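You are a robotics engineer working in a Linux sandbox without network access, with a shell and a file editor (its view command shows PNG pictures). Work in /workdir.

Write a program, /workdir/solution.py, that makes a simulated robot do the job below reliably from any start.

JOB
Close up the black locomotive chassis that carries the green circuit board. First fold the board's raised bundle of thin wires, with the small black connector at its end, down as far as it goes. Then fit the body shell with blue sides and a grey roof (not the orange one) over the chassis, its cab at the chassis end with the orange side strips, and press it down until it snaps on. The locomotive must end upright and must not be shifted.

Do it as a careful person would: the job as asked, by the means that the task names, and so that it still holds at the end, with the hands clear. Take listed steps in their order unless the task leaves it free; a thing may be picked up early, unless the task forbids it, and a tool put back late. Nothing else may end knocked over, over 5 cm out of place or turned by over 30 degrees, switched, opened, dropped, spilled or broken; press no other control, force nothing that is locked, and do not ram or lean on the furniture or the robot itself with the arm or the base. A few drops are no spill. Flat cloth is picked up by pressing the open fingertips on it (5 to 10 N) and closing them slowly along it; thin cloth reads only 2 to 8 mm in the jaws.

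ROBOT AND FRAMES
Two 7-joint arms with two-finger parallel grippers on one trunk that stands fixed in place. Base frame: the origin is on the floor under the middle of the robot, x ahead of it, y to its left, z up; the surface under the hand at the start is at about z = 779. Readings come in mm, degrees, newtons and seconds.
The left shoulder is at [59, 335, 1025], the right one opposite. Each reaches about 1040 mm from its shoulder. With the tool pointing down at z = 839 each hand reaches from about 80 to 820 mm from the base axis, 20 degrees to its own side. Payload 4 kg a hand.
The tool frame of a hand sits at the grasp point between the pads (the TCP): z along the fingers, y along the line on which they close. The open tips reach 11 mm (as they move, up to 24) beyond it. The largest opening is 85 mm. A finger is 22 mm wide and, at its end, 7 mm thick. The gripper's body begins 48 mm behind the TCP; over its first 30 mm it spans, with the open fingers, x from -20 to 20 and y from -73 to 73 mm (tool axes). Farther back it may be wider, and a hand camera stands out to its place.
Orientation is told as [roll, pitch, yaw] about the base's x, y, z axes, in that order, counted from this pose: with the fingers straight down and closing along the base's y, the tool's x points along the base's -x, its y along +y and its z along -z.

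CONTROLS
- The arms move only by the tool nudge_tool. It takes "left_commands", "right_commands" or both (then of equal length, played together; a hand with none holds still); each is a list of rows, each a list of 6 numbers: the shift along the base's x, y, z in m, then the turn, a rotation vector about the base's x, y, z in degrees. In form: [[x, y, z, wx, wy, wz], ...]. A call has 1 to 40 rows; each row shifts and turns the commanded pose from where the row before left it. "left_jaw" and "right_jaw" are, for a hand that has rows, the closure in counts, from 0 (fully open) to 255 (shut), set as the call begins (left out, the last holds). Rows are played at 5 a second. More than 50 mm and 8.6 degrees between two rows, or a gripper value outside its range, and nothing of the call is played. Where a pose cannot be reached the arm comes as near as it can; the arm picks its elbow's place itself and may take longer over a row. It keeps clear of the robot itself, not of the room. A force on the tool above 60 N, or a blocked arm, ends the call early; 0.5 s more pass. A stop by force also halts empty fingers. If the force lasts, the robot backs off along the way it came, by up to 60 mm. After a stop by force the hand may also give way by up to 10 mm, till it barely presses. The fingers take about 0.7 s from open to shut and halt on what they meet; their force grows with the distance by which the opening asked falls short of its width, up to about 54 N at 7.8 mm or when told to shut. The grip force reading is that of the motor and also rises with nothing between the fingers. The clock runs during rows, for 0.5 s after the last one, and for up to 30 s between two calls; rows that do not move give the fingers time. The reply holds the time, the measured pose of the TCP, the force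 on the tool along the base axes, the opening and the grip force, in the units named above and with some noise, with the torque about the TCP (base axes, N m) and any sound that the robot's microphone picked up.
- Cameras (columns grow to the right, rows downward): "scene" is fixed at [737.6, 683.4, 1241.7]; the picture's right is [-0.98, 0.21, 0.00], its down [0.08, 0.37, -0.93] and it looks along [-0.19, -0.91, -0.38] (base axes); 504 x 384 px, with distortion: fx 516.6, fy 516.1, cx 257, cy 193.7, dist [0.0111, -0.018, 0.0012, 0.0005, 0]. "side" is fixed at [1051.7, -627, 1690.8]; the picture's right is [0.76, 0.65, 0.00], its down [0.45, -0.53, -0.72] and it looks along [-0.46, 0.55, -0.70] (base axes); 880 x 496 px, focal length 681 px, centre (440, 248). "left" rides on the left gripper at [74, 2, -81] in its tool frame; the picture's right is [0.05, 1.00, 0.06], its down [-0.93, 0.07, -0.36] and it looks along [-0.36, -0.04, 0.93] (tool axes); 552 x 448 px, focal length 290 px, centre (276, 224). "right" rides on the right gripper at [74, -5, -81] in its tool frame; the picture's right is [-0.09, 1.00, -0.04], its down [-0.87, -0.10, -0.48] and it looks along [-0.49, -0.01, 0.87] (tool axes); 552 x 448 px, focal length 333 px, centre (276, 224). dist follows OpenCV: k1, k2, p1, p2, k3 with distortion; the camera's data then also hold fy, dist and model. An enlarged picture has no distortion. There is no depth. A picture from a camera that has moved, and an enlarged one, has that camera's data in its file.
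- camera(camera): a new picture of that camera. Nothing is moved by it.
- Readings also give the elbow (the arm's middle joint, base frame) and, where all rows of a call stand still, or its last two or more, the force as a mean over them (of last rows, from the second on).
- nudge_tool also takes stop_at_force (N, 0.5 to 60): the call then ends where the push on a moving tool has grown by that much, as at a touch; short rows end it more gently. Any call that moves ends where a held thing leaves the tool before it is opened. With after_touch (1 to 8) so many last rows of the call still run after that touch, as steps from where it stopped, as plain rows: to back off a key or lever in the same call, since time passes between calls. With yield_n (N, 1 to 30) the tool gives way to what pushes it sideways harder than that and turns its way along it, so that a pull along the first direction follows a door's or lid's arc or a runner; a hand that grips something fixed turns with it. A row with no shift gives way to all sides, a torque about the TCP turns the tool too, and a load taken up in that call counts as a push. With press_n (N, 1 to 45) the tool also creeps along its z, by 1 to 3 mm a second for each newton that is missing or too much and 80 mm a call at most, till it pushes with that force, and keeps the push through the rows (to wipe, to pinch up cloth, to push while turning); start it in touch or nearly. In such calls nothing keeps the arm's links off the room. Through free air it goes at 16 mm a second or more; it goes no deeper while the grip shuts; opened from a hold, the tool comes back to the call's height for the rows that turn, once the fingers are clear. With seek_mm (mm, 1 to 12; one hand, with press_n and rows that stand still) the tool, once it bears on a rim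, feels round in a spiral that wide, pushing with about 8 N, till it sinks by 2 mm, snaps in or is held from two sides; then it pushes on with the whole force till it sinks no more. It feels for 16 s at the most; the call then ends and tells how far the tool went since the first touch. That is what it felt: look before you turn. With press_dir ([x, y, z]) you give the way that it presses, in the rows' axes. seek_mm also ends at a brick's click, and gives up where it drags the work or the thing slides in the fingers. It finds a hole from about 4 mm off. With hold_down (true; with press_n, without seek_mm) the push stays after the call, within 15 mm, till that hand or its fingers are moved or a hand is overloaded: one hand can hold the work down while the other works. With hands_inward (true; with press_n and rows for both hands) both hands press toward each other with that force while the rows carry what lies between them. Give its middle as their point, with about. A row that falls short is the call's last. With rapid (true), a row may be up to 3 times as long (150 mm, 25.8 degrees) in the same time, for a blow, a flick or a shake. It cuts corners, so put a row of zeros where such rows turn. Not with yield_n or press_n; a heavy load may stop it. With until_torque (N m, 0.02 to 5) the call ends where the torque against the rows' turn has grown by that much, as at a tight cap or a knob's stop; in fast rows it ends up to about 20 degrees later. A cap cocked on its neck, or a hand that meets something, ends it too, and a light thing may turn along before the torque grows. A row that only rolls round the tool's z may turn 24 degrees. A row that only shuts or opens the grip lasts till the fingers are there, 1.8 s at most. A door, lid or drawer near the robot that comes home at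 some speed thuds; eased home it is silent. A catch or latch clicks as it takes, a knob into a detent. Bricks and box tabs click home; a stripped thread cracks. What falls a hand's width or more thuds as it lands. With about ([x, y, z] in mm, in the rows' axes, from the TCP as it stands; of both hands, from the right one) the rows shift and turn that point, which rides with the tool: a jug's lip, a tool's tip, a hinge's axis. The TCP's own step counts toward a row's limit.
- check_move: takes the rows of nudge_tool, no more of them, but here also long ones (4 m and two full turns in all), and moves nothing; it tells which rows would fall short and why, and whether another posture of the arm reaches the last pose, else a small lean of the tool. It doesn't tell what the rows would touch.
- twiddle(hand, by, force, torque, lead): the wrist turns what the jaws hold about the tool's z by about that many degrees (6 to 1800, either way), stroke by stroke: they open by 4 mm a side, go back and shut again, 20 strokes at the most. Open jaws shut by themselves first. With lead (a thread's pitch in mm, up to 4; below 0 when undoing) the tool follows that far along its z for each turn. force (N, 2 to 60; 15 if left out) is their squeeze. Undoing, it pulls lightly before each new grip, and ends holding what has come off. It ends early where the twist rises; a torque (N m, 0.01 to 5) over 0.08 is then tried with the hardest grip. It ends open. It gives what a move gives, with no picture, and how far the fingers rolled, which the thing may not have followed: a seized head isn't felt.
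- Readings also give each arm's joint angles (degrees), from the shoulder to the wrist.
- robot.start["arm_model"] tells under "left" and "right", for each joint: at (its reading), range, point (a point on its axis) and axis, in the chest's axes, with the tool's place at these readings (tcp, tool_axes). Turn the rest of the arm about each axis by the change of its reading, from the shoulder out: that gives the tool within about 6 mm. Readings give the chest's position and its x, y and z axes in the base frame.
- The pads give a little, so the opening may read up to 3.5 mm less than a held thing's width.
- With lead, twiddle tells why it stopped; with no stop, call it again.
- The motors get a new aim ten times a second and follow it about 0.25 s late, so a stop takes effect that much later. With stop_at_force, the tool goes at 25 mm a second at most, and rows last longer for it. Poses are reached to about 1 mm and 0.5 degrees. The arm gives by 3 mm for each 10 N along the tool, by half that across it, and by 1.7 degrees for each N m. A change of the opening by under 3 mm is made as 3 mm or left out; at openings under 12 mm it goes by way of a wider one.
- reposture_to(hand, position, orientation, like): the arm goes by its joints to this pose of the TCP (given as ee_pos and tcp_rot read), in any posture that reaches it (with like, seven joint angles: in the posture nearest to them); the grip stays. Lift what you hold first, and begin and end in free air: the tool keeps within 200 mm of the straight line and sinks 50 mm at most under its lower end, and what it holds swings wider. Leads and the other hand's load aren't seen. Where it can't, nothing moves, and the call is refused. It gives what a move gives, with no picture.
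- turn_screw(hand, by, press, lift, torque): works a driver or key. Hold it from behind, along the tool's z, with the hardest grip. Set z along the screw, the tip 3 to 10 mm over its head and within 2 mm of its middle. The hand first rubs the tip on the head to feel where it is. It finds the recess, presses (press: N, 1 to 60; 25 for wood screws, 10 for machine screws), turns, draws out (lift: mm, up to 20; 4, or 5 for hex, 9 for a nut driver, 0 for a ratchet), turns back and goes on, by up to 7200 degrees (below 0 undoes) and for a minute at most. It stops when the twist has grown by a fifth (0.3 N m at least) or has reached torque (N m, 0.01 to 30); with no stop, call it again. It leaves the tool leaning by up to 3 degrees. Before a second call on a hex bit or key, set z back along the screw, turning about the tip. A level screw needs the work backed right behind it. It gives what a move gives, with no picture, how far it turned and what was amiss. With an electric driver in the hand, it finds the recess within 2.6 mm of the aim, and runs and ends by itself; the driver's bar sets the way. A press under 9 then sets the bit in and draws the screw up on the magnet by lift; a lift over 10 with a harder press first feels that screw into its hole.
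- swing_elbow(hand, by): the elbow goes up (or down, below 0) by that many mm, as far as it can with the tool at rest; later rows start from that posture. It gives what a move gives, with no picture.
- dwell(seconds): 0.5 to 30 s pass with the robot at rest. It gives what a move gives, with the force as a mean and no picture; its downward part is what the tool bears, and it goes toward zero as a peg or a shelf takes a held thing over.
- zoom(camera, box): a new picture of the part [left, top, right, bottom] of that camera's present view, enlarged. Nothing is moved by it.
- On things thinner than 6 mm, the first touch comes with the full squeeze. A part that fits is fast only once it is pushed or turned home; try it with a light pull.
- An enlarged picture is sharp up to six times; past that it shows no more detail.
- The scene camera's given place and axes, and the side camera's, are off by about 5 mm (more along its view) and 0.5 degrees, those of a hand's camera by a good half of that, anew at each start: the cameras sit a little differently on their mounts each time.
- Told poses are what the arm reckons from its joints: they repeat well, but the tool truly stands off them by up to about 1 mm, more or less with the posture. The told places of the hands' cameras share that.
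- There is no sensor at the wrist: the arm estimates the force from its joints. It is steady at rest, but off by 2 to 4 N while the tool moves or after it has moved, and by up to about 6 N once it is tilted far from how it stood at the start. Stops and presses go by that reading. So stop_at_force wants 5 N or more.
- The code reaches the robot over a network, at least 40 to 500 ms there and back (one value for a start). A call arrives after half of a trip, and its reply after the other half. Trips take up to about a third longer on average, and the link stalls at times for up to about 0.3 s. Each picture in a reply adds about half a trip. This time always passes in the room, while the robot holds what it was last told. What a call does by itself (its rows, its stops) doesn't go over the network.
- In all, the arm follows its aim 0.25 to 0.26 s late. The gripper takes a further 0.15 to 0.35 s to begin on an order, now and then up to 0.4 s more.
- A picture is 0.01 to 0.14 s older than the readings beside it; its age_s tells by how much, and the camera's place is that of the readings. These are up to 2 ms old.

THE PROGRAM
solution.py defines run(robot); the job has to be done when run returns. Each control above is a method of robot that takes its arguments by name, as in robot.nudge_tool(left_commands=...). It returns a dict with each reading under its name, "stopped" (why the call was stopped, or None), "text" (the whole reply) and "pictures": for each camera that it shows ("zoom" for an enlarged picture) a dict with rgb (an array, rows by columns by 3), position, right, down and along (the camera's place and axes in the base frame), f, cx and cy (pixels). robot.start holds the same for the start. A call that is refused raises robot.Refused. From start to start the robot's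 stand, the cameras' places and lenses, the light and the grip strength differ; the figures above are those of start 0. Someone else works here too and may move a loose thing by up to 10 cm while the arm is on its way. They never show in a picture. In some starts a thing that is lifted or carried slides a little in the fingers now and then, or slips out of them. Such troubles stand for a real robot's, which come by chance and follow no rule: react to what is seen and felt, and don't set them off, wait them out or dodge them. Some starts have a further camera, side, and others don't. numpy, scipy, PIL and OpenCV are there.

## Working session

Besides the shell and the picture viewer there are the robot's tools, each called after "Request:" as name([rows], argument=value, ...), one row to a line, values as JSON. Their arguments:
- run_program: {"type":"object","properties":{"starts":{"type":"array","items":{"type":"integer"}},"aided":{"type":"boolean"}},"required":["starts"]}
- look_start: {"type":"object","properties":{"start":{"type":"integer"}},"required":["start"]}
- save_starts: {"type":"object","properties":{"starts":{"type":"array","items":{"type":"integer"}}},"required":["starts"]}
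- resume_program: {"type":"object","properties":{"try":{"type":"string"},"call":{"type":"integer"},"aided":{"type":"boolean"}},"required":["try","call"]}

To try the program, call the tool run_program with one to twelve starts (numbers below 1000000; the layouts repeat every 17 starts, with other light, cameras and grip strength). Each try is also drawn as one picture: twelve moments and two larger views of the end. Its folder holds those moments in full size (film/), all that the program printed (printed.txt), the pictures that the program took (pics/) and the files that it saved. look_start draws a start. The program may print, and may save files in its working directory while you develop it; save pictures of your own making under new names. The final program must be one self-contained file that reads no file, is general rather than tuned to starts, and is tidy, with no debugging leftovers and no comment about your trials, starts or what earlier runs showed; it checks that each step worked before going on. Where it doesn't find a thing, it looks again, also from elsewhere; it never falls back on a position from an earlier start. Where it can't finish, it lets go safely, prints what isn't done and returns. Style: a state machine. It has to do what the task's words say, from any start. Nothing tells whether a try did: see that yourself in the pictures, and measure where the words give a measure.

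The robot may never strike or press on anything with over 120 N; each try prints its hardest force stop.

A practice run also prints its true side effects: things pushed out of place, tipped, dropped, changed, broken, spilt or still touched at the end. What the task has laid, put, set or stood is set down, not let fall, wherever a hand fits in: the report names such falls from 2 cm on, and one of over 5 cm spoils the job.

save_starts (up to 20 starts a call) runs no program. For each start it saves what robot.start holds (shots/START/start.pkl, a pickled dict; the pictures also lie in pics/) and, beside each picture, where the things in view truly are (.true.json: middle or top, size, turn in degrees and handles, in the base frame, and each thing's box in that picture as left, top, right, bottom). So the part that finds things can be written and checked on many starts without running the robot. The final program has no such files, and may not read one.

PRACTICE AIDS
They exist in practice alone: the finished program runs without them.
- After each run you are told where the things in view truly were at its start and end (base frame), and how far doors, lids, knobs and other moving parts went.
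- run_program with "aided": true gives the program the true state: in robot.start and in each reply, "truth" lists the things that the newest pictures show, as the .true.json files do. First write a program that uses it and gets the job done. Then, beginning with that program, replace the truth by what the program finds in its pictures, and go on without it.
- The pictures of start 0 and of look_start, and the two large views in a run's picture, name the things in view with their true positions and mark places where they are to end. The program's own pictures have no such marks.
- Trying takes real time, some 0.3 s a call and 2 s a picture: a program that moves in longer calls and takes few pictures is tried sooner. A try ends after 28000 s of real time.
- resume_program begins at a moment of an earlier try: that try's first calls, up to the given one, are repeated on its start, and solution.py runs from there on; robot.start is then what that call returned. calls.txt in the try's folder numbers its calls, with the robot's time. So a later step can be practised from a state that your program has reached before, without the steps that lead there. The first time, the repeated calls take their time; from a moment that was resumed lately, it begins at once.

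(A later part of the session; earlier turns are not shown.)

Request:
run_program(starts=[0,5,8,9,10,11], aided=true)

```text
start 0: the program ran to its end; ended at 127 s after 100 calls; force stops 0; side effects: none; picture: runs/013_start0/film.png
truly, at the start (base frame, mm): locomotive chassis middle [749.0, 14.0, 819.0], turned -72.0 degrees; harness socket middle [732.0, 75.0, 856.0], turned to -25.0 degrees (shut -25.0, open 90.0); blue spare shell middle [574.0, -80.0, 797.0], turned -83.0 degrees; front truck middle [728.0, 80.0, 806.0], turned to -0.0 degrees (shut 0.0, open 4.0); roller stand middle [724.0, 92.0, 788.0], turned -72.0 degrees; red track feeder middle [625.0, 453.0, 789.0]; five-pin plug middle [767.0, 69.0, 837.0], turned -55.0 degrees; black track feeder middle [640.0, 456.0, 789.0]; headlight lead middle [791.0, 81.0, 848.0]; sound decoder middle [749.0, 16.0, 839.0], turned -72.0 degrees; track cleaning block middle [737.0, 375.0, 789.0], turned -121.0 degrees; roller stand middle [733.0, 63.0, 788.0], turned -72.0 degrees; motor flywheel middle [748.0, 19.0, 823.0], turned to 0.0 degrees (shut 0.0, open 360.0); steel probe middle [675.0, -39.0, 782.0], turned -81.0 degrees; rear lamp lead middle [798.0, 59.0, 842.0]; speaker lead middle [804.0, 58.0, 843.0]
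truly, at the end (base frame, mm): locomotive chassis middle [750.0, 14.0, 819.0], turned -72.0 degrees; sound decoder middle [749.0, 17.0, 839.0], turned -72.0 degrees; blue spare shell middle [749.0, 15.0, 834.0], turned -72.0 degrees; steel probe middle [675.0, -39.0, 782.0], turned -81.0 degrees; harness socket middle [733.0, 73.0, 832.0], turned to -25.7 degrees (shut -25.0, open 90.0); motor flywheel middle [748.0, 19.0, 823.0], turned to -0.2 degrees (shut 0.0, open 360.0); five-pin plug middle [767.0, 69.0, 837.0], turned -55.0 degrees; front truck middle [728.0, 80.0, 806.0], turned to -0.0 degrees (shut 0.0, open 4.0); roller stand middle [734.0, 63.0, 788.0], turned -72.0 degrees; roller stand middle [724.0, 92.0, 788.0], turned -72.0 degrees; rear truck leading wheelset middle [764.0, -29.0, 800.0], turned to -0.0 degrees (shut 0.0, open 360.0); rear truck middle [770.0, -47.0, 806.0], turned to 0.0 degrees (shut 0.0, open 4.0); speaker lead middle [804.0, 58.0, 843.0]; third stand left roller middle [763.0, -26.0, 792.0], turned to 1.2 degrees (shut 0.0, open 360.0); third stand right roller middle [765.0, -33.0, 792.0], turned to 1.7 degrees (shut 0.0, open 360.0); locomotive shell middle [807.0, 64.0, 843.0], turned -73.0 degrees
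truly, parts that move: harness socket turns from -25 (shut) to 90 (open) degrees: -25 at the start, -26.1 to -25 on the way, -25.7 at the end; front truck turns from 0 (shut) to 4 (open) degrees: -0 at the start, -0.3 to 0.1 on the way, -0 at the end; motor flywheel turns from 0 (shut) to 360 (open) degrees: 0 at the start, -0.2 to 0.1 on the way, -0.2 at the end; rear truck turns from 0 (shut) to 4 (open) degrees: 0 at the start, -0.2 to 0.1 on the way, 0 at the end; wire harness turns from -100 (shut) to 0 (open) degrees: -40 at the start, -98.8 to -40 on the way, -98.8 at the end; orange motor lead turns from 0 (shut) to 40 (open) degrees: 0 at the start, 0 to 0 on the way, 0 at the end; front truck swivel turns from 0 (shut) to 9 (open) degrees: -0 at the start, -0 to -0 on the way, 0 at the end; front truck leading wheelset turns from 0 (shut) to 360 (open) degrees: -0 at the start, -0 to -0 on the way, 0 at the end
folded True fitted True sounds snap lean 25 {'CHECK_HARNESS': 3, 'FOLD_HARNESS': 2, 'LOWER_SHELL': 2}

start 5: the program ran to its end; ended at 110 s after 89 calls; force stops 0; side effects: none; picture: runs/013_start5/film.png
truly, at the start (base frame, mm): wire harness middle [748.0, 67.0, 849.0], turned to -40.0 degrees (shut -100.0, open 0.0); locomotive chassis middle [756.0, 17.0, 818.0], turned -79.0 degrees; blue spare shell middle [549.0, -44.0, 796.0], turned -75.0 degrees; steel probe middle [645.0, -2.0, 781.0], turned -70.0 degrees; rear coupler middle [775.0, -88.0, 806.0], turned to 0.0 degrees (shut 0.0, open 18.0); rear truck swivel middle [767.0, -44.0, 809.0], turned to -0.0 degrees (shut 0.0, open 9.0); rear truck middle [767.0, -46.0, 805.0], turned to 0.0 degrees (shut 0.0, open 4.0); sound decoder middle [755.0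, 20.0, 838.0], turned -79.0 degrees; roller stand middle [770.0, -59.0, 787.0], turned -79.0 degrees; motor flywheel middle [755.0, 22.0, 822.0], turned to 0.0 degrees (shut 0.0, open 360.0); roller stand middle [764.0, -28.0, 787.0], turned -79.0 degrees; harness socket middle [746.0, 80.0, 855.0], turned to -25.0 degrees (shut -25.0, open 90.0); front truck swivel middle [743.0, 83.0, 809.0], turned to -0.0 degrees (shut 0.0, open 9.0); five-pin plug middle [780.0, 69.0, 836.0], turned -62.0 degrees; boxed speaker middle [837.0, -4.0, 836.0], turned -81.0 degrees; front truck middle [743.0, 85.0, 805.0], turned to -0.0 degrees (shut 0.0, open 4.0)
truly, at the end (base frame, mm): wire harness middle [749.0, 66.0, 839.0], turned to -99.0 degrees (shut -100.0, open 0.0); locomotive chassis middle [756.0, 17.0, 818.0], turned -79.0 degrees; steel probe middle [645.0, -2.0, 781.0], turned -70.0 degrees; sound decoder middle [756.0, 20.0, 838.0], turned -79.0 degrees; blue spare shell middle [756.0, 18.0, 833.0], turned -79.0 degrees; harness socket middle [747.0, 78.0, 831.0], turned to -25.1 degrees (shut -25.0, open 90.0); motor flywheel middle [755.0, 22.0, 822.0], turned to 0.3 degrees (shut 0.0, open 360.0); front truck middle [743.0, 85.0, 805.0], turned to -0.0 degrees (shut 0.0, open 4.0); five-pin plug middle [781.0, 69.0, 835.0], turned -63.0 degrees; rear truck leading wheelset middle [765.0, -28.0, 799.0], turned to 0.0 degrees (shut 0.0, open 360.0); rear truck middle [768.0, -46.0, 805.0], turned to 0.0 degrees (shut 0.0, open 4.0); roller stand middle [746.0, 68.0, 787.0], turned -79.0 degrees; third stand left roller middle [764.0, -25.0, 791.0], turned to -0.0 degrees (shut 0.0, open 360.0); third stand right roller middle [765.0, -32.0, 791.0], turned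 to 0.1 degrees (shut 0.0, open 360.0); roller stand middle [741.0, 98.0, 787.0], turned -79.0 degrees; rear lamp lead middle [811.0, 56.0, 841.0]
truly, parts that move: wire harness turns from -100 (shut) to 0 (open) degrees: -40 at the start, -100.5 to -40 on the way, -99 at the end; rear coupler turns from 0 (shut) to 18 (open) degrees: 0 at the start, 0 to 0 on the way, 0 at the end; rear truck swivel turns from 0 (shut) to 9 (open) degrees: -0 at the start, -0.1 to -0 on the way, -0 at the end; rear truck turns from 0 (shut) to 4 (open) degrees: 0 at the start, 0 to 0.1 on the way, 0 at the end; motor flywheel turns from 0 (shut) to 360 (open) degrees: 0 at the start, 0 to 0.3 on the way, 0.3 at the end; harness socket turns from -25 (shut) to 90 (open) degrees: -25 at the start, -31.5 to -21.9 on the way, -25.1 at the end; front truck swivel turns from 0 (shut) to 9 (open) degrees: -0 at the start, -0.1 to -0 on the way, -0 at the end; front truck turns from 0 (shut) to 4 (open) degrees: -0 at the start, -0 to -0 on the way, -0 at the end
folded True fitted True sounds snap lean 25 {'CHECK_HARNESS': 3, 'FOLD_HARNESS': 2, 'LOWER_SHELL': 2}

start 8: the program ran to its end; ended at 379 s after 305 calls; force stops 0; side effects: none; picture: runs/013_start8/film.png
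truly, at the start (base frame, mm): wire harness middle [788.0, 41.0, 854.0], turned to -40.0 degrees (shut -100.0, open 0.0); locomotive chassis middle [796.0, -9.0, 824.0], turned -78.0 degrees; blue spare shell middle [599.0, -74.0, 802.0], turned -71.0 degrees
truly, at the end (base frame, mm): locomotive chassis middle [796.0, -9.0, 824.0], turned -78.0 degrees; sound decoder middle [795.0, -6.0, 844.0], turned -78.0 degrees; blue spare shell middle [795.0, -8.0, 840.0], turned -79.0 degrees; harness socket middle [786.0, 52.0, 837.0], turned to -25.0 degrees (shut -25.0, open 90.0); steel probe middle [709.0, -3.0, 786.0], turned -103.0 degrees; motor flywheel middle [795.0, -4.0, 828.0], turned to -18.3 degrees (shut 0.0, open 360.0); five-pin plug middle [821.0, 44.0, 841.0], turned -62.0 degrees; front truck middle [782.0, 59.0, 811.0], turned to -0.0 degrees (shut 0.0, open 4.0); rear truck swivel middle [808.0, -69.0, 814.0], turned to -0.0 degrees (shut 0.0, open 9.0); rear truck middle [809.0, -72.0, 810.0], turned to 0.0 degrees (shut 0.0, open 4.0); roller stand middle [786.0, 42.0, 793.0], turned -78.0 degrees; rear lamp lead middle [851.0, 31.0, 846.0]; roller stand middle [780.0, 71.0, 793.0], turned -78.0 degrees; roller stand middle [805.0, -54.0, 793.0], turned -78.0 degrees; locomotive shell middle [861.0, 35.0, 848.0], turned -79.0 degrees; rear coupler middle [817.0, -114.0, 811.0], turned to -0.0 degrees (shut 0.0, open 18.0)
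truly, parts that move: wire harness turns from -100 (shut) to 0 (open) degrees: -40 at the start, -99 to -40 on the way, -99 at the end; kitchen scale tare button slides from 0 (shut) to 2 (open) mm: -0 at the start, -0 to -0 on the way, -0 at the end; harness socket turns from -25 (shut) to 90 (open) degrees: -25 at the start, -25 to -25 on the way, -25 at the end; motor flywheel turns from 0 (shut) to 360 (open) degrees: 0 at the start, -20.1 to 3.2 on the way, -18.3 at the end; front truck turns from 0 (shut) to 4 (open) degrees: -0 at the start, -1.2 to 0.1 on the way, -0 at the end; rear truck swivel turns from 0 (shut) to 9 (open) degrees: -0 at the start, -0.7 to 0.2 on the way, -0 at the end; rear truck turns from 0 (shut) to 4 (open) degrees: 0 at the start, -0.5 to 0.1 on the way, 0 at the end; orange motor lead turns from 0 (shut) to 40 (open) degrees: 0 at the start, 0 to 0 on the way, 0 at the end
folded True fitted False sounds  lean 39 {'CHECK_HARNESS': 3, 'FOLD_HARNESS': 2, 'PRESS_SHELL': 7, 'CHECK_FIT': 6, 'REGRIP_SHELL': 6}

start 9: the program ran to its end; ended at 153 s after 91 calls; force stops 0; side effects: none; picture: runs/013_start9/film.png
truly, at the start (base frame, mm): wire harness middle [603.0, 107.0, 849.0], turned to -40.0 degrees (shut -100.0, open 0.0); locomotive chassis middle [613.0, 57.0, 819.0], turned -77.0 degrees; harness socket middle [601.0, 120.0, 856.0], turned to -25.0 degrees (shut -25.0, open 90.0); front truck swivel middle [598.0, 122.0, 809.0], turned to -0.0 degrees (shut 0.0, open 9.0); five-pin plug middle [635.0, 111.0, 837.0], turned -60.0 degrees; front truck middle [597.0, 125.0, 806.0], turned to -0.0 degrees (shut 0.0, open 4.0); headlight lead middle [660.0, 121.0, 847.0]; steel probe middle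 [545.0, 96.0, 781.0], turned -68.0 degrees; roller stand middle [594.0, 137.0, 788.0], turned -77.0 degrees; sound decoder middle [612.0, 60.0, 838.0], turned -77.0 degrees; rear lamp lead middle [665.0, 99.0, 841.0]; speaker lead middle [671.0, 98.0, 843.0]; locomotive shell middle [674.0, 103.0, 843.0], turned -78.0 degrees; motor flywheel middle [612.0, 62.0, 823.0], turned to 0.0 degrees (shut 0.0, open 360.0); roller stand middle [601.0, 108.0, 788.0], turned -77.0 degrees; wedge foam cradle middle [663.0, 100.0, 804.0]
truly, at the end (base frame, mm): wire harness middle [604.0, 106.0, 839.0], turned to -99.8 degrees (shut -100.0, open 0.0); locomotive chassis middle [613.0, 58.0, 819.0], turned -77.0 degrees; sound decoder middle [613.0, 61.0, 838.0], turned -77.0 degrees; blue spare shell middle [613.0, 59.0, 834.0], turned -77.0 degrees; harness socket middle [601.0, 118.0, 832.0], turned to -22.5 degrees (shut -25.0, open 90.0); steel probe middle [545.0, 96.0, 781.0], turned -68.0 degrees; motor flywheel middle [612.0, 63.0, 823.0], turned to -0.5 degrees (shut 0.0, open 360.0); front truck swivel middle [598.0, 123.0, 809.0], turned to -0.3 degrees (shut 0.0, open 9.0); front truck middle [597.0, 125.0, 806.0], turned to 0.0 degrees (shut 0.0, open 4.0); five-pin plug middle [636.0, 111.0, 836.0], turned -60.0 degrees; rear truck swivel middle [628.0, -2.0, 809.0], turned to -0.1 degrees (shut 0.0, open 9.0); roller stand middle [601.0, 108.0, 788.0], turned -77.0 degrees; rear truck leading wheelset middle [624.0, 13.0, 800.0], turned to -0.0 degrees (shut 0.0, open 360.0); rear truck middle [628.0, -5.0, 805.0], turned to -0.0 degrees (shut 0.0, open 4.0); roller stand middle [594.0, 138.0, 788.0], turned -77.0 degrees; third stand left roller middle [623.0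, 17.0, 792.0], turned to 0.7 degrees (shut 0.0, open 360.0)
truly, parts that move: wire harness turns from -100 (shut) to 0 (open) degrees: -40 at the start, -100 to -40 on the way, -99.8 at the end; harness socket turns from -25 (shut) to 90 (open) degrees: -25 at the start, -25 to -22.5 on the way, -22.5 at the end; front truck swivel turns from 0 (shut) to 9 (open) degrees: -0 at the start, -0.3 to -0 on the way, -0.3 at the end; front truck turns from 0 (shut) to 4 (open) degrees: -0 at the start, -0 to -0 on the way, 0 at the end; motor flywheel turns from 0 (shut) to 360 (open) degrees: 0 at the start, -0.5 to 4 on the way, -0.5 at the end; rear truck swivel turns from 0 (shut) to 9 (open) degrees: -0 at the start, -0.2 to -0 on the way, -0.1 at the end; rear truck turns from 0 (shut) to 4 (open) degrees: 0 at the start, -0.2 to 0.1 on the way, -0 at the end; rear coupler turns from 0 (shut) to 18 (open) degrees: 0 at the start, 0 to 0 on the way, 0 at the end
folded True fitted True sounds snap lean 25 {'CHECK_HARNESS': 3, 'FOLD_HARNESS': 2}

start 10: the program ran to its end; ended at 135 s after 87 calls; force stops 0; side effects: none; picture: runs/013_start10/film.png
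truly, at the start (base frame, mm): wire harness middle [645.0, 125.0, 845.0], turned to -40.0 degrees (shut -100.0, open 0.0); locomotive chassis middle [658.0, 75.0, 814.0], turned -74.0 degrees; harness socket middle [642.0, 137.0, 851.0], turned to -25.0 degrees (shut -25.0, open 90.0); blue spare shell middle [461.0, -16.0, 792.0], turned -61.0 degrees; front truck middle [638.0, 142.0, 802.0], turned to -0.0 degrees (shut 0.0, open 4.0); track cleaning block middle [606.0, 432.0, 785.0], turned -56.0 degrees; roller stand middle [635.0, 154.0, 784.0], turned -74.0 degrees; five-pin plug middle [677.0, 130.0, 833.0], turned -56.0 degrees; headlight lead middle [701.0, 142.0, 843.0]; sound decoder middle [657.0, 78.0, 834.0], turned -74.0 degrees; roller stand middle [643.0, 125.0, 784.0], turned -74.0 degrees; motor flywheel middle [656.0, 80.0, 819.0], turned to 0.0 degrees (shut 0.0, open 360.0); rear lamp lead middle [708.0, 120.0, 837.0]; red track feeder middle [546.0, 517.0, 784.0]; speaker lead middle [714.0, 119.0, 839.0]; locomotive shell middle [717.0, 124.0, 839.0], turned -75.0 degrees
truly, at the end (base frame, mm): wire harness middle [646.0, 123.0, 835.0], turned to -99.0 degrees (shut -100.0, open 0.0); locomotive chassis middle [658.0, 76.0, 814.0], turned -74.0 degrees; sound decoder middle [657.0, 78.0, 834.0], turned -74.0 degrees; blue spare shell middle [658.0, 77.0, 830.0], turned -73.0 degrees; harness socket middle [643.0, 135.0, 828.0], turned to -25.0 degrees (shut -25.0, open 90.0); steel probe middle [598.0, 23.0, 777.0], turned -88.0 degrees; motor flywheel middle [657.0, 81.0, 819.0], turned to -1.8 degrees (shut 0.0, open 360.0); front truck middle [638.0, 142.0, 802.0], turned to 0.1 degrees (shut 0.0, open 4.0); five-pin plug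 middle [677.0, 130.0, 833.0], turned -56.0 degrees; roller stand middle [643.0, 125.0, 784.0], turned -74.0 degrees; headlight lead middle [701.0, 142.0, 843.0]; rear truck swivel middle [676.0, 17.0, 805.0], turned to 0.0 degrees (shut 0.0, open 9.0); roller stand middle [635.0, 154.0, 784.0], turned -74.0 degrees; rear truck leading wheelset middle [671.0, 32.0, 796.0], turned to -0.1 degrees (shut 0.0, open 360.0); rear lamp lead middle [708.0, 120.0, 837.0]; rear truck middle [676.0, 14.0, 801.0], turned to -0.1 degrees (shut 0.0, open 4.0)
truly, parts that move: wire harness turns from -100 (shut) to 0 (open) degrees: -40 at the start, -99 to -40 on the way, -99 at the end; harness socket turns from -25 (shut) to 90 (open) degrees: -25 at the start, -25 to -25 on the way, -25 at the end; front truck turns from 0 (shut) to 4 (open) degrees: -0 at the start, -0 to 0.1 on the way, 0.1 at the end; motor flywheel turns from 0 (shut) to 360 (open) degrees: 0 at the start, -1.8 to 0 on the way, -1.8 at the end; rear truck swivel turns from 0 (shut) to 9 (open) degrees: -0 at the start, -0.1 to -0 on the way, 0 at the end; rear truck turns from 0 (shut) to 4 (open) degrees: 0 at the start, -0.1 to 0.1 on the way, -0.1 at the end; front truck swivel turns from 0 (shut) to 9 (open) degrees: -0 at the start, -0 to -0 on the way, 0 at the end; orange motor lead turns from 0 (shut) to 40 (open) degrees: 0 at the start, 0 to 0 on the way, 0 at the end
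folded True fitted True sounds snap lean 25 {'CHECK_HARNESS': 3, 'FOLD_HARNESS': 2}

start 11: the program ran to its end; ended at 139 s after 99 calls; force stops 0; side effects: none; picture: runs/013_start11/film.png
truly, at the start (base frame, mm): wire harness middle [661.0, 134.0, 841.0], turned to -40.0 degrees (shut -100.0, open 0.0); locomotive chassis middle [676.0, 85.0, 810.0], turned -71.0 degrees; blue spare shell middle [495.0, -19.0, 788.0], turned -81.0 degrees; rear truck swivel middle [695.0, 26.0, 801.0], turned to -0.0 degrees (shut 0.0, open 9.0); rear truck middle [696.0, 24.0, 797.0], turned to 0.0 degrees (shut 0.0, open 4.0); sound decoder middle [675.0, 87.0, 830.0], turned -71.0 degrees; roller stand middle [700.0, 11.0, 780.0], turned -71.0 degrees; motor flywheel middle [674.0, 90.0, 815.0], turned to 0.0 degrees (shut 0.0, open 360.0); roller stand middle [690.0, 41.0, 780.0], turned -71.0 degrees; harness socket middle [658.0, 146.0, 847.0], turned to -25.0 degrees (shut -25.0, open 90.0); steel probe middle [563.0, 96.0, 773.0], turned -86.0 degrees; boxed speaker middle [759.0, 75.0, 828.0], turned -73.0 degrees; five-pin plug middle [693.0, 140.0, 829.0], turned -54.0 degrees; front truck swivel middle [654.0, 148.0, 801.0], turned to -0.0 degrees (shut 0.0, open 9.0); rear lamp lead middle [724.0, 131.0, 833.0]; speaker lead middle [730.0, 130.0, 835.0]
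truly, at the end (base frame, mm): wire harness middle [662.0, 132.0, 831.0], turned to -100.0 degrees (shut -100.0, open 0.0); locomotive chassis middle [676.0, 85.0, 810.0], turned -71.0 degrees; steel probe middle [563.0, 96.0, 773.0], turned -86.0 degrees; sound decoder middle [675.0, 88.0, 830.0], turned -71.0 degrees; blue spare shell middle [675.0, 86.0, 826.0], turned -72.0 degrees; harness socket middle [659.0, 144.0, 824.0], turned to -21.7 degrees (shut -25.0, open 90.0); motor flywheel middle [674.0, 90.0, 815.0], turned to 0.6 degrees (shut 0.0, open 360.0); five-pin plug middle [693.0, 140.0, 829.0], turned -54.0 degrees; front truck middle [654.0, 151.0, 797.0], turned to -0.0 degrees (shut 0.0, open 4.0); headlight lead middle [717.0, 152.0, 839.0]; roller stand middle [659.0, 134.0, 780.0], turned -71.0 degrees; rear truck swivel middle [695.0, 26.0, 801.0], turned to -0.1 degrees (shut 0.0, open 9.0); rear truck leading wheelset middle [690.0, 41.0, 792.0], turned to 0.0 degrees (shut 0.0, open 360.0); roller stand middle [649.0, 163.0, 780.0], turned -71.0 degrees; rear lamp lead middle [724.0, 131.0, 833.0]; rear truck middle [696.0, 24.0, 797.0], turned to 0.0 degrees (shut 0.0, open 4.0)
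truly, parts that move: wire harness turns from -100 (shut) to 0 (open) degrees: -40 at the start, -100 to -40 on the way, -100 at the end; rear truck swivel turns from 0 (shut) to 9 (open) degrees: -0 at the start, -0.1 to 0.1 on the way, -0.1 at the end; rear truck turns from 0 (shut) to 4 (open) degrees: 0 at the start, -0.1 to 0.1 on the way, 0 at the end; motor flywheel turns from 0 (shut) to 360 (open) degrees: 0 at the start, 0 to 1.4 on the way, 0.6 at the end; harness socket turns from -25 (shut) to 90 (open) degrees: -25 at the start, -30.3 to -21.7 on the way, -21.7 at the end; front truck swivel turns from 0 (shut) to 9 (open) degrees: -0 at the start, -0.1 to 0.1 on the way, -0 at the end; front truck turns from 0 (shut) to 4 (open) degrees: -0 at the start, -0 to -0 on the way, -0 at the end; orange motor lead turns from 0 (shut) to 40 (open) degrees: 0 at the start, 0 to 0 on the way, -0 at the end
folded True fitted True sounds snap lean 25 {'CHECK_HARNESS': 4, 'FOLD_HARNESS': 3}
```

```bash
cd /workdir && sed 's/  */ /g' runs/013_start8/log.txt | cut -c1-150 | sed -n '/PICK_SHELL/,$p' | head -90
```

```text
== PICK_SHELL t 54.6 shot 21 | harness -98.9 -25.0 shell [599.0, -74.0, 802.0] -71.0 0 ch [796.0, -9.0, 824.0]
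 measure SHELL 5 [ 0.34 0.39 0.70 -0.00 -0.01 0.06]
 measure SHELL 5 [-0.11 -0.24 0.19 0.00 -0.02 -0.05]
== SIGHT_SEAT t 78.4 shot 23 | harness -98.9 -25.0 shell [597.0, -74.0, 881.0] -71.0 0 ch [796.0, -9.0, 824.0]
 measure SHELL 5 [-0.69 0.12 -0.67 -0.00 -0.25 -0.45]
 held True 22.8 [-0.69 0.12 -0.67 -0.00 -0.25 -0.45] vs seat [83.55 86.34 43.85 -0.23 -0.35 -0.55]
 measure CHASSIS 17 [ 0.16 -0.14 0.00 0.02 -0.04 -0.08]
== LOWER_SHELL t 83.9 shot 27 | harness -98.9 -25.0 shell [745.0, -19.0, 881.0] -79.0 0 ch [796.0, -9.0, 824.0]
 measure SHELL 5 [-0.12 0.25 -0.20 -0.00 0.10 0.06]
 held True 22.8 [-0.81 0.37 -0.87 -0.00 -0.15 -0.40] vs seat [ 0.14 2.31 43.02 -0.08 0.05 -0.04]
 settled [-0.42 -0.14 35.42 -0.08 0.15 -0.04]
 !! stopped in row 16 (left hand): the force on the tool changed by as much as was asked; the commanded pose now lies on the row's line, as far along 
 mv False [-0.42 0.17 1.85 -0.15 -0.25 0.02] [ 1.69 1.29 -0.40]
 measure SHELL 5 [ 0.28 -0.11 0.15 0.00 -0.09 0.12]
 held True 22.8 [-0.52 0.25 -0.72 0.00 -0.24 -0.28] vs seat [-0.13 0.06 2.01 -0.15 -0.34 0.15]
== PRESS_SHELL t 98.0 shot 29 | harness -98.9 -25.0 shell [796.0, -8.0, 840.0] -78.0 0 ch [796.0, -9.0, 824.0]
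 mv True [-0.13 0.02 1.91 -0.23 -0.34 0.21] [ 1.60 1.31 1.20]
 mv True [-0.25 -0.06 1.81 -0.23 -0.34 0.21] [ 1.89 1.76 3.30]
 mv True [-0.27 -0.17 1.81 -0.23 -0.34 0.11] [ 2.33 2.38 5.30]
 mv True [-0.45 -0.21 1.58 -0.31 -0.04 0.17] [ 1.74 2.50 7.80]
 mv True [-0.63 -0.28 1.47 -0.31 0.06 0.17] [ 2.15 3.03 9.60]
 mv True [-1.18 -0.40 1.35 -0.31 0.26 0.17] [ 2.80 3.71 11.60]
 mv True [-1.35 -0.32 1.23 -0.54 0.46 0.16] [ 1.46 2.15 13.50]
 mv True [-1.29 -0.42 1.02 -0.46 0.66 0.10] [ 0.70 2.92 15.40]
 mv True [-1.15 -0.29 0.90 -0.69 0.86 0.19] [-0.75 2.30 16.60]
 mv True [-1.12 -0.31 0.79 -0.69 0.96 0.19] [-0.59 2.57 18.60]
 mv True [-0.92 -0.28 0.77 -0.69 1.16 0.10] [-0.06 3.18 20.60]
 mv True [-0.94 -0.34 0.66 -0.77 1.36 0.16] [ 0.49 3.88 22.60]
 mv True [-1.28 -0.65 0.45 -0.69 1.46 0.20] [ 2.22 5.36 25.20]
 mv True [-1.30 -0.75 -0.07 -0.84 1.66 0.23] [ 1.83 4.93 28.60]
 mv True [-1.77 -0.77 -0.57 -0.84 1.76 0.23] [ 2.20 5.26 29.30]
 mv True [-1.88 -0.60 -2.18 -0.92 1.86 0.19] [ 0.62 5.49 29.00]
 mv True [-1.94 -0.39 -4.38 -0.92 1.86 0.19] [ 0.16 4.76 29.00]
 mv True [-0.27 0.11 -2.75 -0.16 0.26 0.15] [-2.09 1.25 -0.20]
 mv True [ 0.41 0.08 -4.30 -0.08 -0.24 0.08] [ 0.73 1.07 -2.10]
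== CHECK_FIT t 120.8 shot 29 | harness -99.0 -25.0 shell [796.0, -8.0, 840.0] -78.0 0 ch [797.0, -9.0, 824.0]
 measure CHASSIS 14 [ 0.23 -0.24 -0.24 0.01 0.07 0.12]
 measure SHELL 6 [-0.53 0.03 0.78 -0.01 0.06 0.04]
== REGRIP_SHELL t 128.7 shot 33 | harness -99.0 -25.0 shell [796.0, -8.0, 840.0] -78.0 0 ch [797.0, -9.0, 824.0]
 measure SHELL 5 [-0.21 0.28 1.26 -0.00 -0.01 0.13]
 measure SHELL 5 [ 0.13 -0.02 0.13 -0.00 -0.02 0.01]
== PRESS_SHELL t 144.0 shot 35 | harness -99.0 -25.0 shell [796.0, -8.0, 841.0] -78.0 0 ch [796.0, -9.0, 824.0]
 mv True [ 0.20 0.17 0.20 -0.15 0.20 -0.08] [ 0.75 1.17 0.80]
 mv True [ 0.20 0.13 0.20 -0.23 0.20 -0.12] [ 0.95 1.64 2.90]
 mv True [ 0.16 -0.07 0.10 -0.23 0.20 -0.12] [ 1.23 1.99 4.90]
 mv True [-0.10 -0.11 -0.01 -0.39 0.30 0.01] [ 1.95 1.54 8.00]
 mv True [-0.39 -0.26 -0.02 -0.39 0.40 0.01] [ 2.32 1.87 9.90]
 mv True [-0.70 -0.42 0.07 -0.23 0.50 0.09] [ 2.01 1.83 11.70]
 mv True [-0.60 -0.23 -0.04 -0.39 0.60 0.11] [ 0.55 0.70 13.30]
 mv True [-0.64 -0.13 -0.15 -0.39 0.70 0.11] [ 0.91 0.94 15.20]
 mv True [-0.66 -0.20 -0.27 -0.46 0.90 0.08] [ 0.42 1.04 17.10]
 mv True [-0.67 -0.22 -0.49 -0.46 1.10 0.08] [ 0.85 1.66 19.00]
 mv True [-0.63 -0.45 -0.71 -0.46 1.30 0.18] [ 1.31 2.39 21.00]
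 mv True [-0.77 -0.37 -0.82 -0.53 1.40 0.14] [ 1.36 2.17 22.70]
 mv True [-0.83 -0.38 -1.05 -0.68 1.70 0.17] [ 0.80 2.39 25.50]
 mv True [-0.88 -0.60 -1.26 -0.68 1.90 0.17] [ 1.37 3.19 27.40]
 mv True [-0.92 -0.54 -1.87 -0.76 2.00 0.24] [ 1.47 3.17 28.30]
 mv True [-1.27 -0.48 -3.48 -0.76 2.10 0.24] [ 2.00 3.77 28.40]
 mv True [-1.41 -0.39 -5.49 -0.83 2.20 0.30] [ 1.53 2.95 28.10]
 mv True [-0.05 0.21 -4.04 0.08 0.60 -0.07] [ 0.69 0.88 -0.80]
 mv True [ 0.77 0.43 -5.21 0.15 0.30 -0.03] [ 0.76 2.19 -2.50]
== CHECK_FIT t 166.3 shot 35 | harness -99.0 -25.0 shell [796.0, -8.0, 840.0] -79.0 0 ch [796.0, -9.0, 824.0]
 measure CHASSIS 14 [ 0.17 0.23 -0.41 0.01 0.02 0.14]
 measure SHELL 6 [-0.64 0.01 0.72 -0.01 0.04 0.03]
== REGRIP_SHELL t 174.2 shot 39 | harness -99.0 -25.0 shell [796.0, -8.0, 840.0] -79.0 0 ch [796.0, -9.0, 824.0]
 measure SHELL 5 [-0.15 0.83 1.11 -0.00 -0.01 0.03]
 measure SHELL 5 [-0.05 -0.36 0.25 -0.00 -0.02 0.02]
== PRESS_SHELL t 190.4 shot 41 | harness -99.0 -25.0 shell [795.0, -8.0, 840.0] -79.0 1 ch [796.0, -9.0, 824.0]
 mv True [ 0.95 1.10 1.78 0.15 0.40 -0.03] [-0.29 1.59 2.10]
 mv True [ 0.85 0.90 1.67 0.15 0.50 -0.03] [ 0.33 2.59 4.90]
 mv True [ 0.58 0.76 1.66 0.00 0.60 -0.00] [ 0.84 2.58 6.90]
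 mv True [ 0.32 0.51 1.56 0.00 0.60 -0.00] [ 1.21 2.92 8.70]
 mv True [ 0.27 0.60 1.56 -0.23 0.60 0.09] [ 0.20 1.49 10.10]
 mv True [ 0.37 0.78 1.45 -0.39 0.70 0.11] [-0.96 0.81 12.00]
 mv True [ 0.44 0.49 1.34 -0.31 0.80 0.05] [-0.62 1.96 14.10]
 mv True [ 0.37 0.31 1.23 -0.46 0.90 0.18] [-0.23 1.88 15.70]
 mv True [ 0.19 0.19 1.12 -0.54 1.00 0.14] [ 0.03 1.63 17.40]
 mv True [ 0.27 0.11 0.90 -0.61 1.20 0.21] [-0.68 1.16 19.20]
 mv True [ 0.12 0.13 0.67 -0.76 1.50 0.23] [-0.39 1.10 21.20]
 mv True [ 0.02 -0.07 0.56 -0.76 1.60 0.24] [ 0.07 1.82 23.10]
 mv True [ 0.06 0.12 0.35 -0.91 1.80 0.27] [-1.05 1.34 24.40]
 mv True [-0.25 0.12 0.13 -0.99 2.00 0.33] [-0.74 1.38 26.10]
 mv True [-0.11 0.08 -1.28 -0.99 2.10 0.33] [ 0.11 1.51 27.20]
 mv True [-0.29 0.14 -2.78 -1.14 2.11 0.36] [ 0.49 0.41 27.20]
 mv True [-0.48 0.22 -4.88 -1.06 2.10 0.40] [ 0.59 0.39 27.90]
 mv True [ 0.89 0.22 -3.57 0.15 0.90 -0.13] [-0.80 0.57 0.90]
 mv True [ 1.89 0.78 -4.12 0.31 0.40 -0.16] [ 0.62 2.53 -2.40]
== CHECK_FIT t 212.7 shot 41 | harness -99.0 -25.0 shell [795.0, -7.0, 840.0] -79.0 0 ch [796.0, -9.0, 824.0]
 measure CHASSIS 14 [ 0.30 0.42 -0.39 0.01 0.01 0.18]
 measure SHELL 6 [-0.59 0.05 0.79 -0.02 0.06 0.02]
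```

```bash
cd /workdir && for k in 0 5 9 10 11; do echo "#### $k"; sed 's/  */ /g' runs/013_start$k/log.txt | sed -n '/LOWER_SHELL/,$p' | grep -v -e 'stopped in row' -e 'measure SHELL 5' | sed 's/| harness.*//' | cut -c1-120; done
```

```text
#### 0
== LOWER_SHELL t 82.8 shot 26 
 held True 22.9 [-2.60 0.29 -7.42 -0.00 6.40 0.20] vs seat [ 0.67 0.06 35.94 -0.10 3.50 0.19]
 settled [ 1.29 0.01 33.57 0.18 -0.20 -0.11]
 mv False [ 1.23 -0.49 25.77 0.18 -0.20 -0.11] [-0.20 1.96 1.10]
 held True 22.9 [-2.78 0.29 -7.36 -0.00 6.35 0.23] vs seat [ 1.05 -0.49 25.82 0.18 -0.25 -0.07]
== LOWER_SHELL t 94.0 shot 28 
 held True 22.9 [-2.94 0.43 -7.54 -0.00 6.48 0.21] vs seat [ 0.54 0.12 41.37 -0.30 0.18 -0.04]
 settled [ 0.17 -0.07 35.27 -0.30 0.18 -0.04]
 mv True [-0.04 0.27 1.31 -0.30 -0.12 -0.04] [-0.99 1.48 5.20]
 held True 22.9 [-2.54 0.17 -7.26 -0.00 6.39 0.17] vs seat [ 0.32 0.01 1.64 -0.30 -0.21 -0.07]
== PRESS_SHELL t 105.1 shot 30 
 mv True [ 0.29 -0.02 1.55 -0.40 -0.31 -0.04] [-0.54 1.86 7.70]
 mv True [ 0.19 -0.11 1.44 -0.39 -0.21 -0.04] [-0.96 2.53 9.70]
 mv True [ 0.16 -0.21 1.44 -0.39 -0.21 -0.04] [-0.58 3.03 11.80]
 mv True [-0.07 -0.38 1.33 -0.39 -0.11 -0.14] [ 0.11 3.86 15.00]
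 mv True [-0.30 -0.35 1.21 -0.58 -0.01 -0.08] [-0.20 1.96 16.90]
 mv True [-0.65 -0.38 1.09 -0.58 0.19 -0.08] [ 0.40 2.50 19.00]
 mv True [-0.76 -0.34 0.76 -0.68 0.39 -0.04] [-0.13 2.47 20.40]
 mv True [-0.74 -0.81 0.43 -0.67 0.59 -0.04] [ 0.31 2.85 21.50]
 !! heard: snap
 mv True [-0.65 -0.29 0.03 -0.77 0.59 -0.11] [-0.04 3.70 23.70]
 mv True [ 0.25 -0.21 0.46 -0.30 0.39 -0.07] [-1.33 -0.19 0.60]
 mv True [ 0.53 -0.41 0.51 -0.58 -0.01 -0.08] [-0.19 -1.20 -1.30]
== CHECK_FIT t 119.5 shot 30 
 measure CHASSIS 14 [ 0.92 -0.53 -0.26 0.01 -0.00 0.04]
 measure SHELL 6 [-0.83 -0.05 -0.33 -0.00 0.03 0.05]
== WITHDRAW t 123.2 shot 34 
end 
#### 5
== LOWER_SHELL t 80.5 shot 27 
 held True 22.9 [ 0.92 0.41 0.91 -0.00 -0.24 -0.09] vs seat [-1.43 -0.26 42.73 -0.09 0.06 0.04]
 settled [-1.43 -0.26 35.33 -0.09 0.06 0.04]
 mv False [-0.72 -0.80 25.73 -0.09 0.06 0.04] [ 2.94 0.46 1.50]
 held True 22.9 [ 0.93 0.37 0.79 -0.00 -0.16 -0.05] vs seat [-0.71 -0.84 25.61 -0.09 0.14 0.09]
== LOWER_SHELL t 87.4 shot 29 
 held True 22.9 [ 1.18 0.19 0.79 -0.00 -0.28 -0.09] vs seat [-0.71 0.70 41.74 0.27 -0.28 0.08]
 settled [-0.07 -0.03 35.20 -0.00 0.02 0.01]
 mv True [-0.20 -0.01 1.34 -0.09 -0.28 0.05] [ 1.56 1.23 5.40]
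 held True 22.9 [ 0.86 0.18 0.64 -0.00 -0.21 -0.06] vs seat [-0.52 -0.02 1.19 -0.09 -0.21 0.08]
== PRESS_SHELL t 96.3 shot 31 
 mv True [-0.72 -0.20 1.08 -0.09 -0.11 0.08] [ 2.14 1.63 7.50]
 mv True [-0.85 -0.19 0.87 -0.27 -0.01 0.06] [ 1.34 1.17 9.00]
 !! heard: snap
 mv True [-0.83 -0.09 0.07 -0.27 -0.01 0.06] [ 1.08 1.42 10.40]
 mv True [-0.79 -0.27 0.19 0.09 -0.21 0.09] [ 0.60 0.50 1.40]
 mv True [-0.27 -0.17 -0.71 0.09 -0.21 0.09] [ 1.13 0.60 -0.50]
== CHECK_FIT t 104.1 shot 31 
 measure CHASSIS 14 [ 0.12 -0.86 -0.72 0.01 0.00 0.16]
 measure SHELL 6 [-0.80 -0.11 -0.08 0.00 0.02 0.06]
== WITHDRAW t 107.7 shot 35 
end 
#### 9
== LOWER_SHELL t 107.0 shot 26 
 held True 22.9 [ 1.53 0.50 -0.92 0.00 -0.55 -0.02] vs seat [-1.43 0.55 43.74 0.00 0.15 -0.10]
 settled [-0.58 -0.17 35.94 0.00 0.15 -0.10]
 mv False [-1.04 0.10 2.20 0.00 -0.35 -0.20] [-0.26 -0.66 2.20]
 held True 22.9 [ 1.39 0.60 -1.47 0.00 -0.52 0.05] vs seat [-1.19 0.21 1.65 0.00 -0.32 -0.13]
== PRESS_SHELL t 119.1 shot 28 
 mv True [-1.23 -0.01 1.73 -0.18 -0.12 -0.04] [-0.03 0.73 5.20]
 mv True [-1.13 0.07 1.54 -0.36 -0.22 -0.06] [-0.80 -0.32 7.70]
 mv True [-1.37 -0.03 1.44 -0.27 -0.22 -0.10] [ 1.13 0.86 10.90]
 mv True [-1.46 -0.05 1.44 -0.36 -0.22 -0.06] [ 0.74 0.95 13.80]
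 mv True [-1.51 -0.20 1.34 -0.27 -0.22 -0.10] [ 1.46 2.63 18.30]
 mv True [-1.68 -0.15 1.24 -0.45 -0.22 -0.01] [ 2.57 2.57 21.30]
 mv True [-1.77 -0.26 1.22 -0.45 -0.12 -0.11] [ 1.70 3.19 24.10]
 mv True [-1.78 -0.12 1.11 -0.54 -0.02 -0.07] [ 0.83 2.99 26.50]
 mv True [-1.70 0.04 0.80 -0.54 0.08 -0.17] [ 1.45 3.46 29.40]
 mv True [-1.88 -0.03 0.69 -0.54 0.18 -0.17] [ 2.25 4.19 32.40]
 mv True [-2.06 -0.15 0.57 -0.63 0.28 -0.12] [ 3.14 4.90 35.40]
 mv True [-2.26 -0.20 0.34 -0.53 0.58 -0.17] [ 2.48 5.57 37.90]
 !! heard: snap
 mv True [-2.02 -0.03 -0.49 -0.62 0.78 -0.12] [ 2.35 6.32 39.30]
 mv True [-1.63 0.15 -0.08 -0.17 0.78 -0.14] [-2.72 -0.17 3.10]
 mv True [-0.46 -0.12 -0.63 0.10 0.38 -0.17] [-0.43 -0.51 -0.10]
== CHECK_FIT t 143.8 shot 28 
 measure CHASSIS 14 [ 0.53 -0.24 -0.06 0.01 -0.07 0.10]
 measure SHELL 6 [-0.78 -0.03 -0.40 -0.01 0.05 0.07]
== WITHDRAW t 148.1 shot 32 
end 
#### 10
== LOWER_SHELL t 99.0 shot 26 
 held True 22.8 [ 1.52 0.14 -0.44 -0.00 -0.38 -0.11] vs seat [-1.33 -0.85 42.54 -0.18 0.02 0.03]
 settled [-0.06 -0.27 35.45 -0.18 -0.08 0.13]
 mv False [-0.57 0.24 1.49 -0.18 -0.38 0.03] [-0.65 -2.52 2.30]
 held True 22.8 [ 1.71 0.24 -0.05 -0.00 -0.37 -0.06] vs seat [-0.38 0.34 1.89 -0.18 -0.37 0.08]
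== PRESS_SHELL t 112.4 shot 28 
 mv True [-0.18 0.16 1.77 -0.18 -0.27 0.08] [ 0.80 -0.45 5.40]
 mv True [-0.30 0.04 1.77 -0.27 -0.27 0.12] [ 1.33 -0.08 7.30]
 mv True [-0.65 -0.06 1.67 -0.27 -0.27 0.12] [ 1.94 0.57 10.10]
 mv True [-0.71 -0.04 1.57 -0.45 -0.27 0.10] [ 0.98 0.13 12.20]
 mv True [-0.99 -0.08 1.46 -0.45 -0.17 0.11] [ 1.71 0.84 16.20]
 mv True [-1.36 -0.26 1.23 -0.54 0.03 0.15] [ 1.45 1.03 18.10]
 !! heard: snap
 mv True [-0.73 -0.18 0.65 -0.63 -0.07 0.09] [-0.58 0.49 19.80]
 mv True [-0.44 -0.32 0.95 -0.18 -0.07 0.08] [-2.14 -1.24 0.80]
 mv True [-0.37 -0.25 0.93 -0.18 0.03 0.08] [-0.56 -0.46 0.00]
== CHECK_FIT t 126.7 shot 28 
 measure CHASSIS 14 [ 0.50 0.18 0.09 0.01 0.07 0.11]
 measure SHELL 6 [-0.87 -0.02 -0.21 -0.00 0.05 0.07]
== WITHDRAW t 130.8 shot 32 
end 
#### 11
== LOWER_SHELL t 99.7 shot 27 
 held True 22.9 [-0.23 0.28 -0.37 -0.01 -0.20 0.09] vs seat [ 0.33 -0.56 42.68 0.08 -0.20 0.36]
 settled [ 0.20 0.10 35.69 0.08 -0.30 -0.04]
 mv False [-0.68 0.48 1.08 0.08 -0.20 -0.04] [ 1.93 1.67 2.50]
 held True 22.9 [-0.07 0.03 -0.06 -0.01 -0.21 0.07] vs seat [-0.51 0.23 1.39 0.08 -0.21 -0.06]
== PRESS_SHELL t 114.5 shot 29 
 mv True [-0.29 0.21 1.39 -0.02 -0.21 -0.02] [ 1.08 1.64 4.40]
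 mv True [-0.54 0.09 1.29 -0.02 -0.21 -0.02] [ 2.66 2.59 7.40]
 mv True [-0.80 -0.04 1.19 -0.02 -0.21 -0.02] [ 3.64 3.32 10.20]
 mv True [-0.80 -0.09 1.09 -0.11 -0.21 0.02] [ 3.45 3.70 14.00]
 mv True [-0.92 -0.16 1.09 -0.11 -0.21 -0.08] [ 4.05 4.23 16.60]
 mv True [-0.92 -0.21 0.99 -0.20 -0.21 -0.04] [ 3.45 4.33 19.00]
 mv True [-1.01 -0.04 0.88 -0.29 -0.11 0.01] [ 3.77 3.70 21.50]
 mv True [-0.92 -0.08 0.88 -0.29 -0.11 -0.09] [ 3.10 4.55 23.90]
 mv True [-0.97 -0.25 0.66 -0.38 0.09 -0.05] [ 3.71 5.09 26.20]
 !! heard: snap
 mv True [-0.53 0.20 -0.13 -0.47 -0.01 -0.01] [ 3.77 4.64 28.00]
 mv True [ 0.25 0.12 -0.02 -0.01 -0.11 -0.02] [ 0.32 0.95 1.90]
 mv True [ 0.57 0.12 -0.32 -0.01 -0.11 -0.02] [ 1.61 1.67 1.50]
== CHECK_FIT t 131.4 shot 29 
 measure CHASSIS 14 [ 0.04 0.22 -0.36 0.01 -0.10 0.19]
 measure SHELL 6 [-0.76 0.02 -0.39 -0.01 0.03 0.03]
== WITHDRAW t 135.3 shot 33 
end 
```

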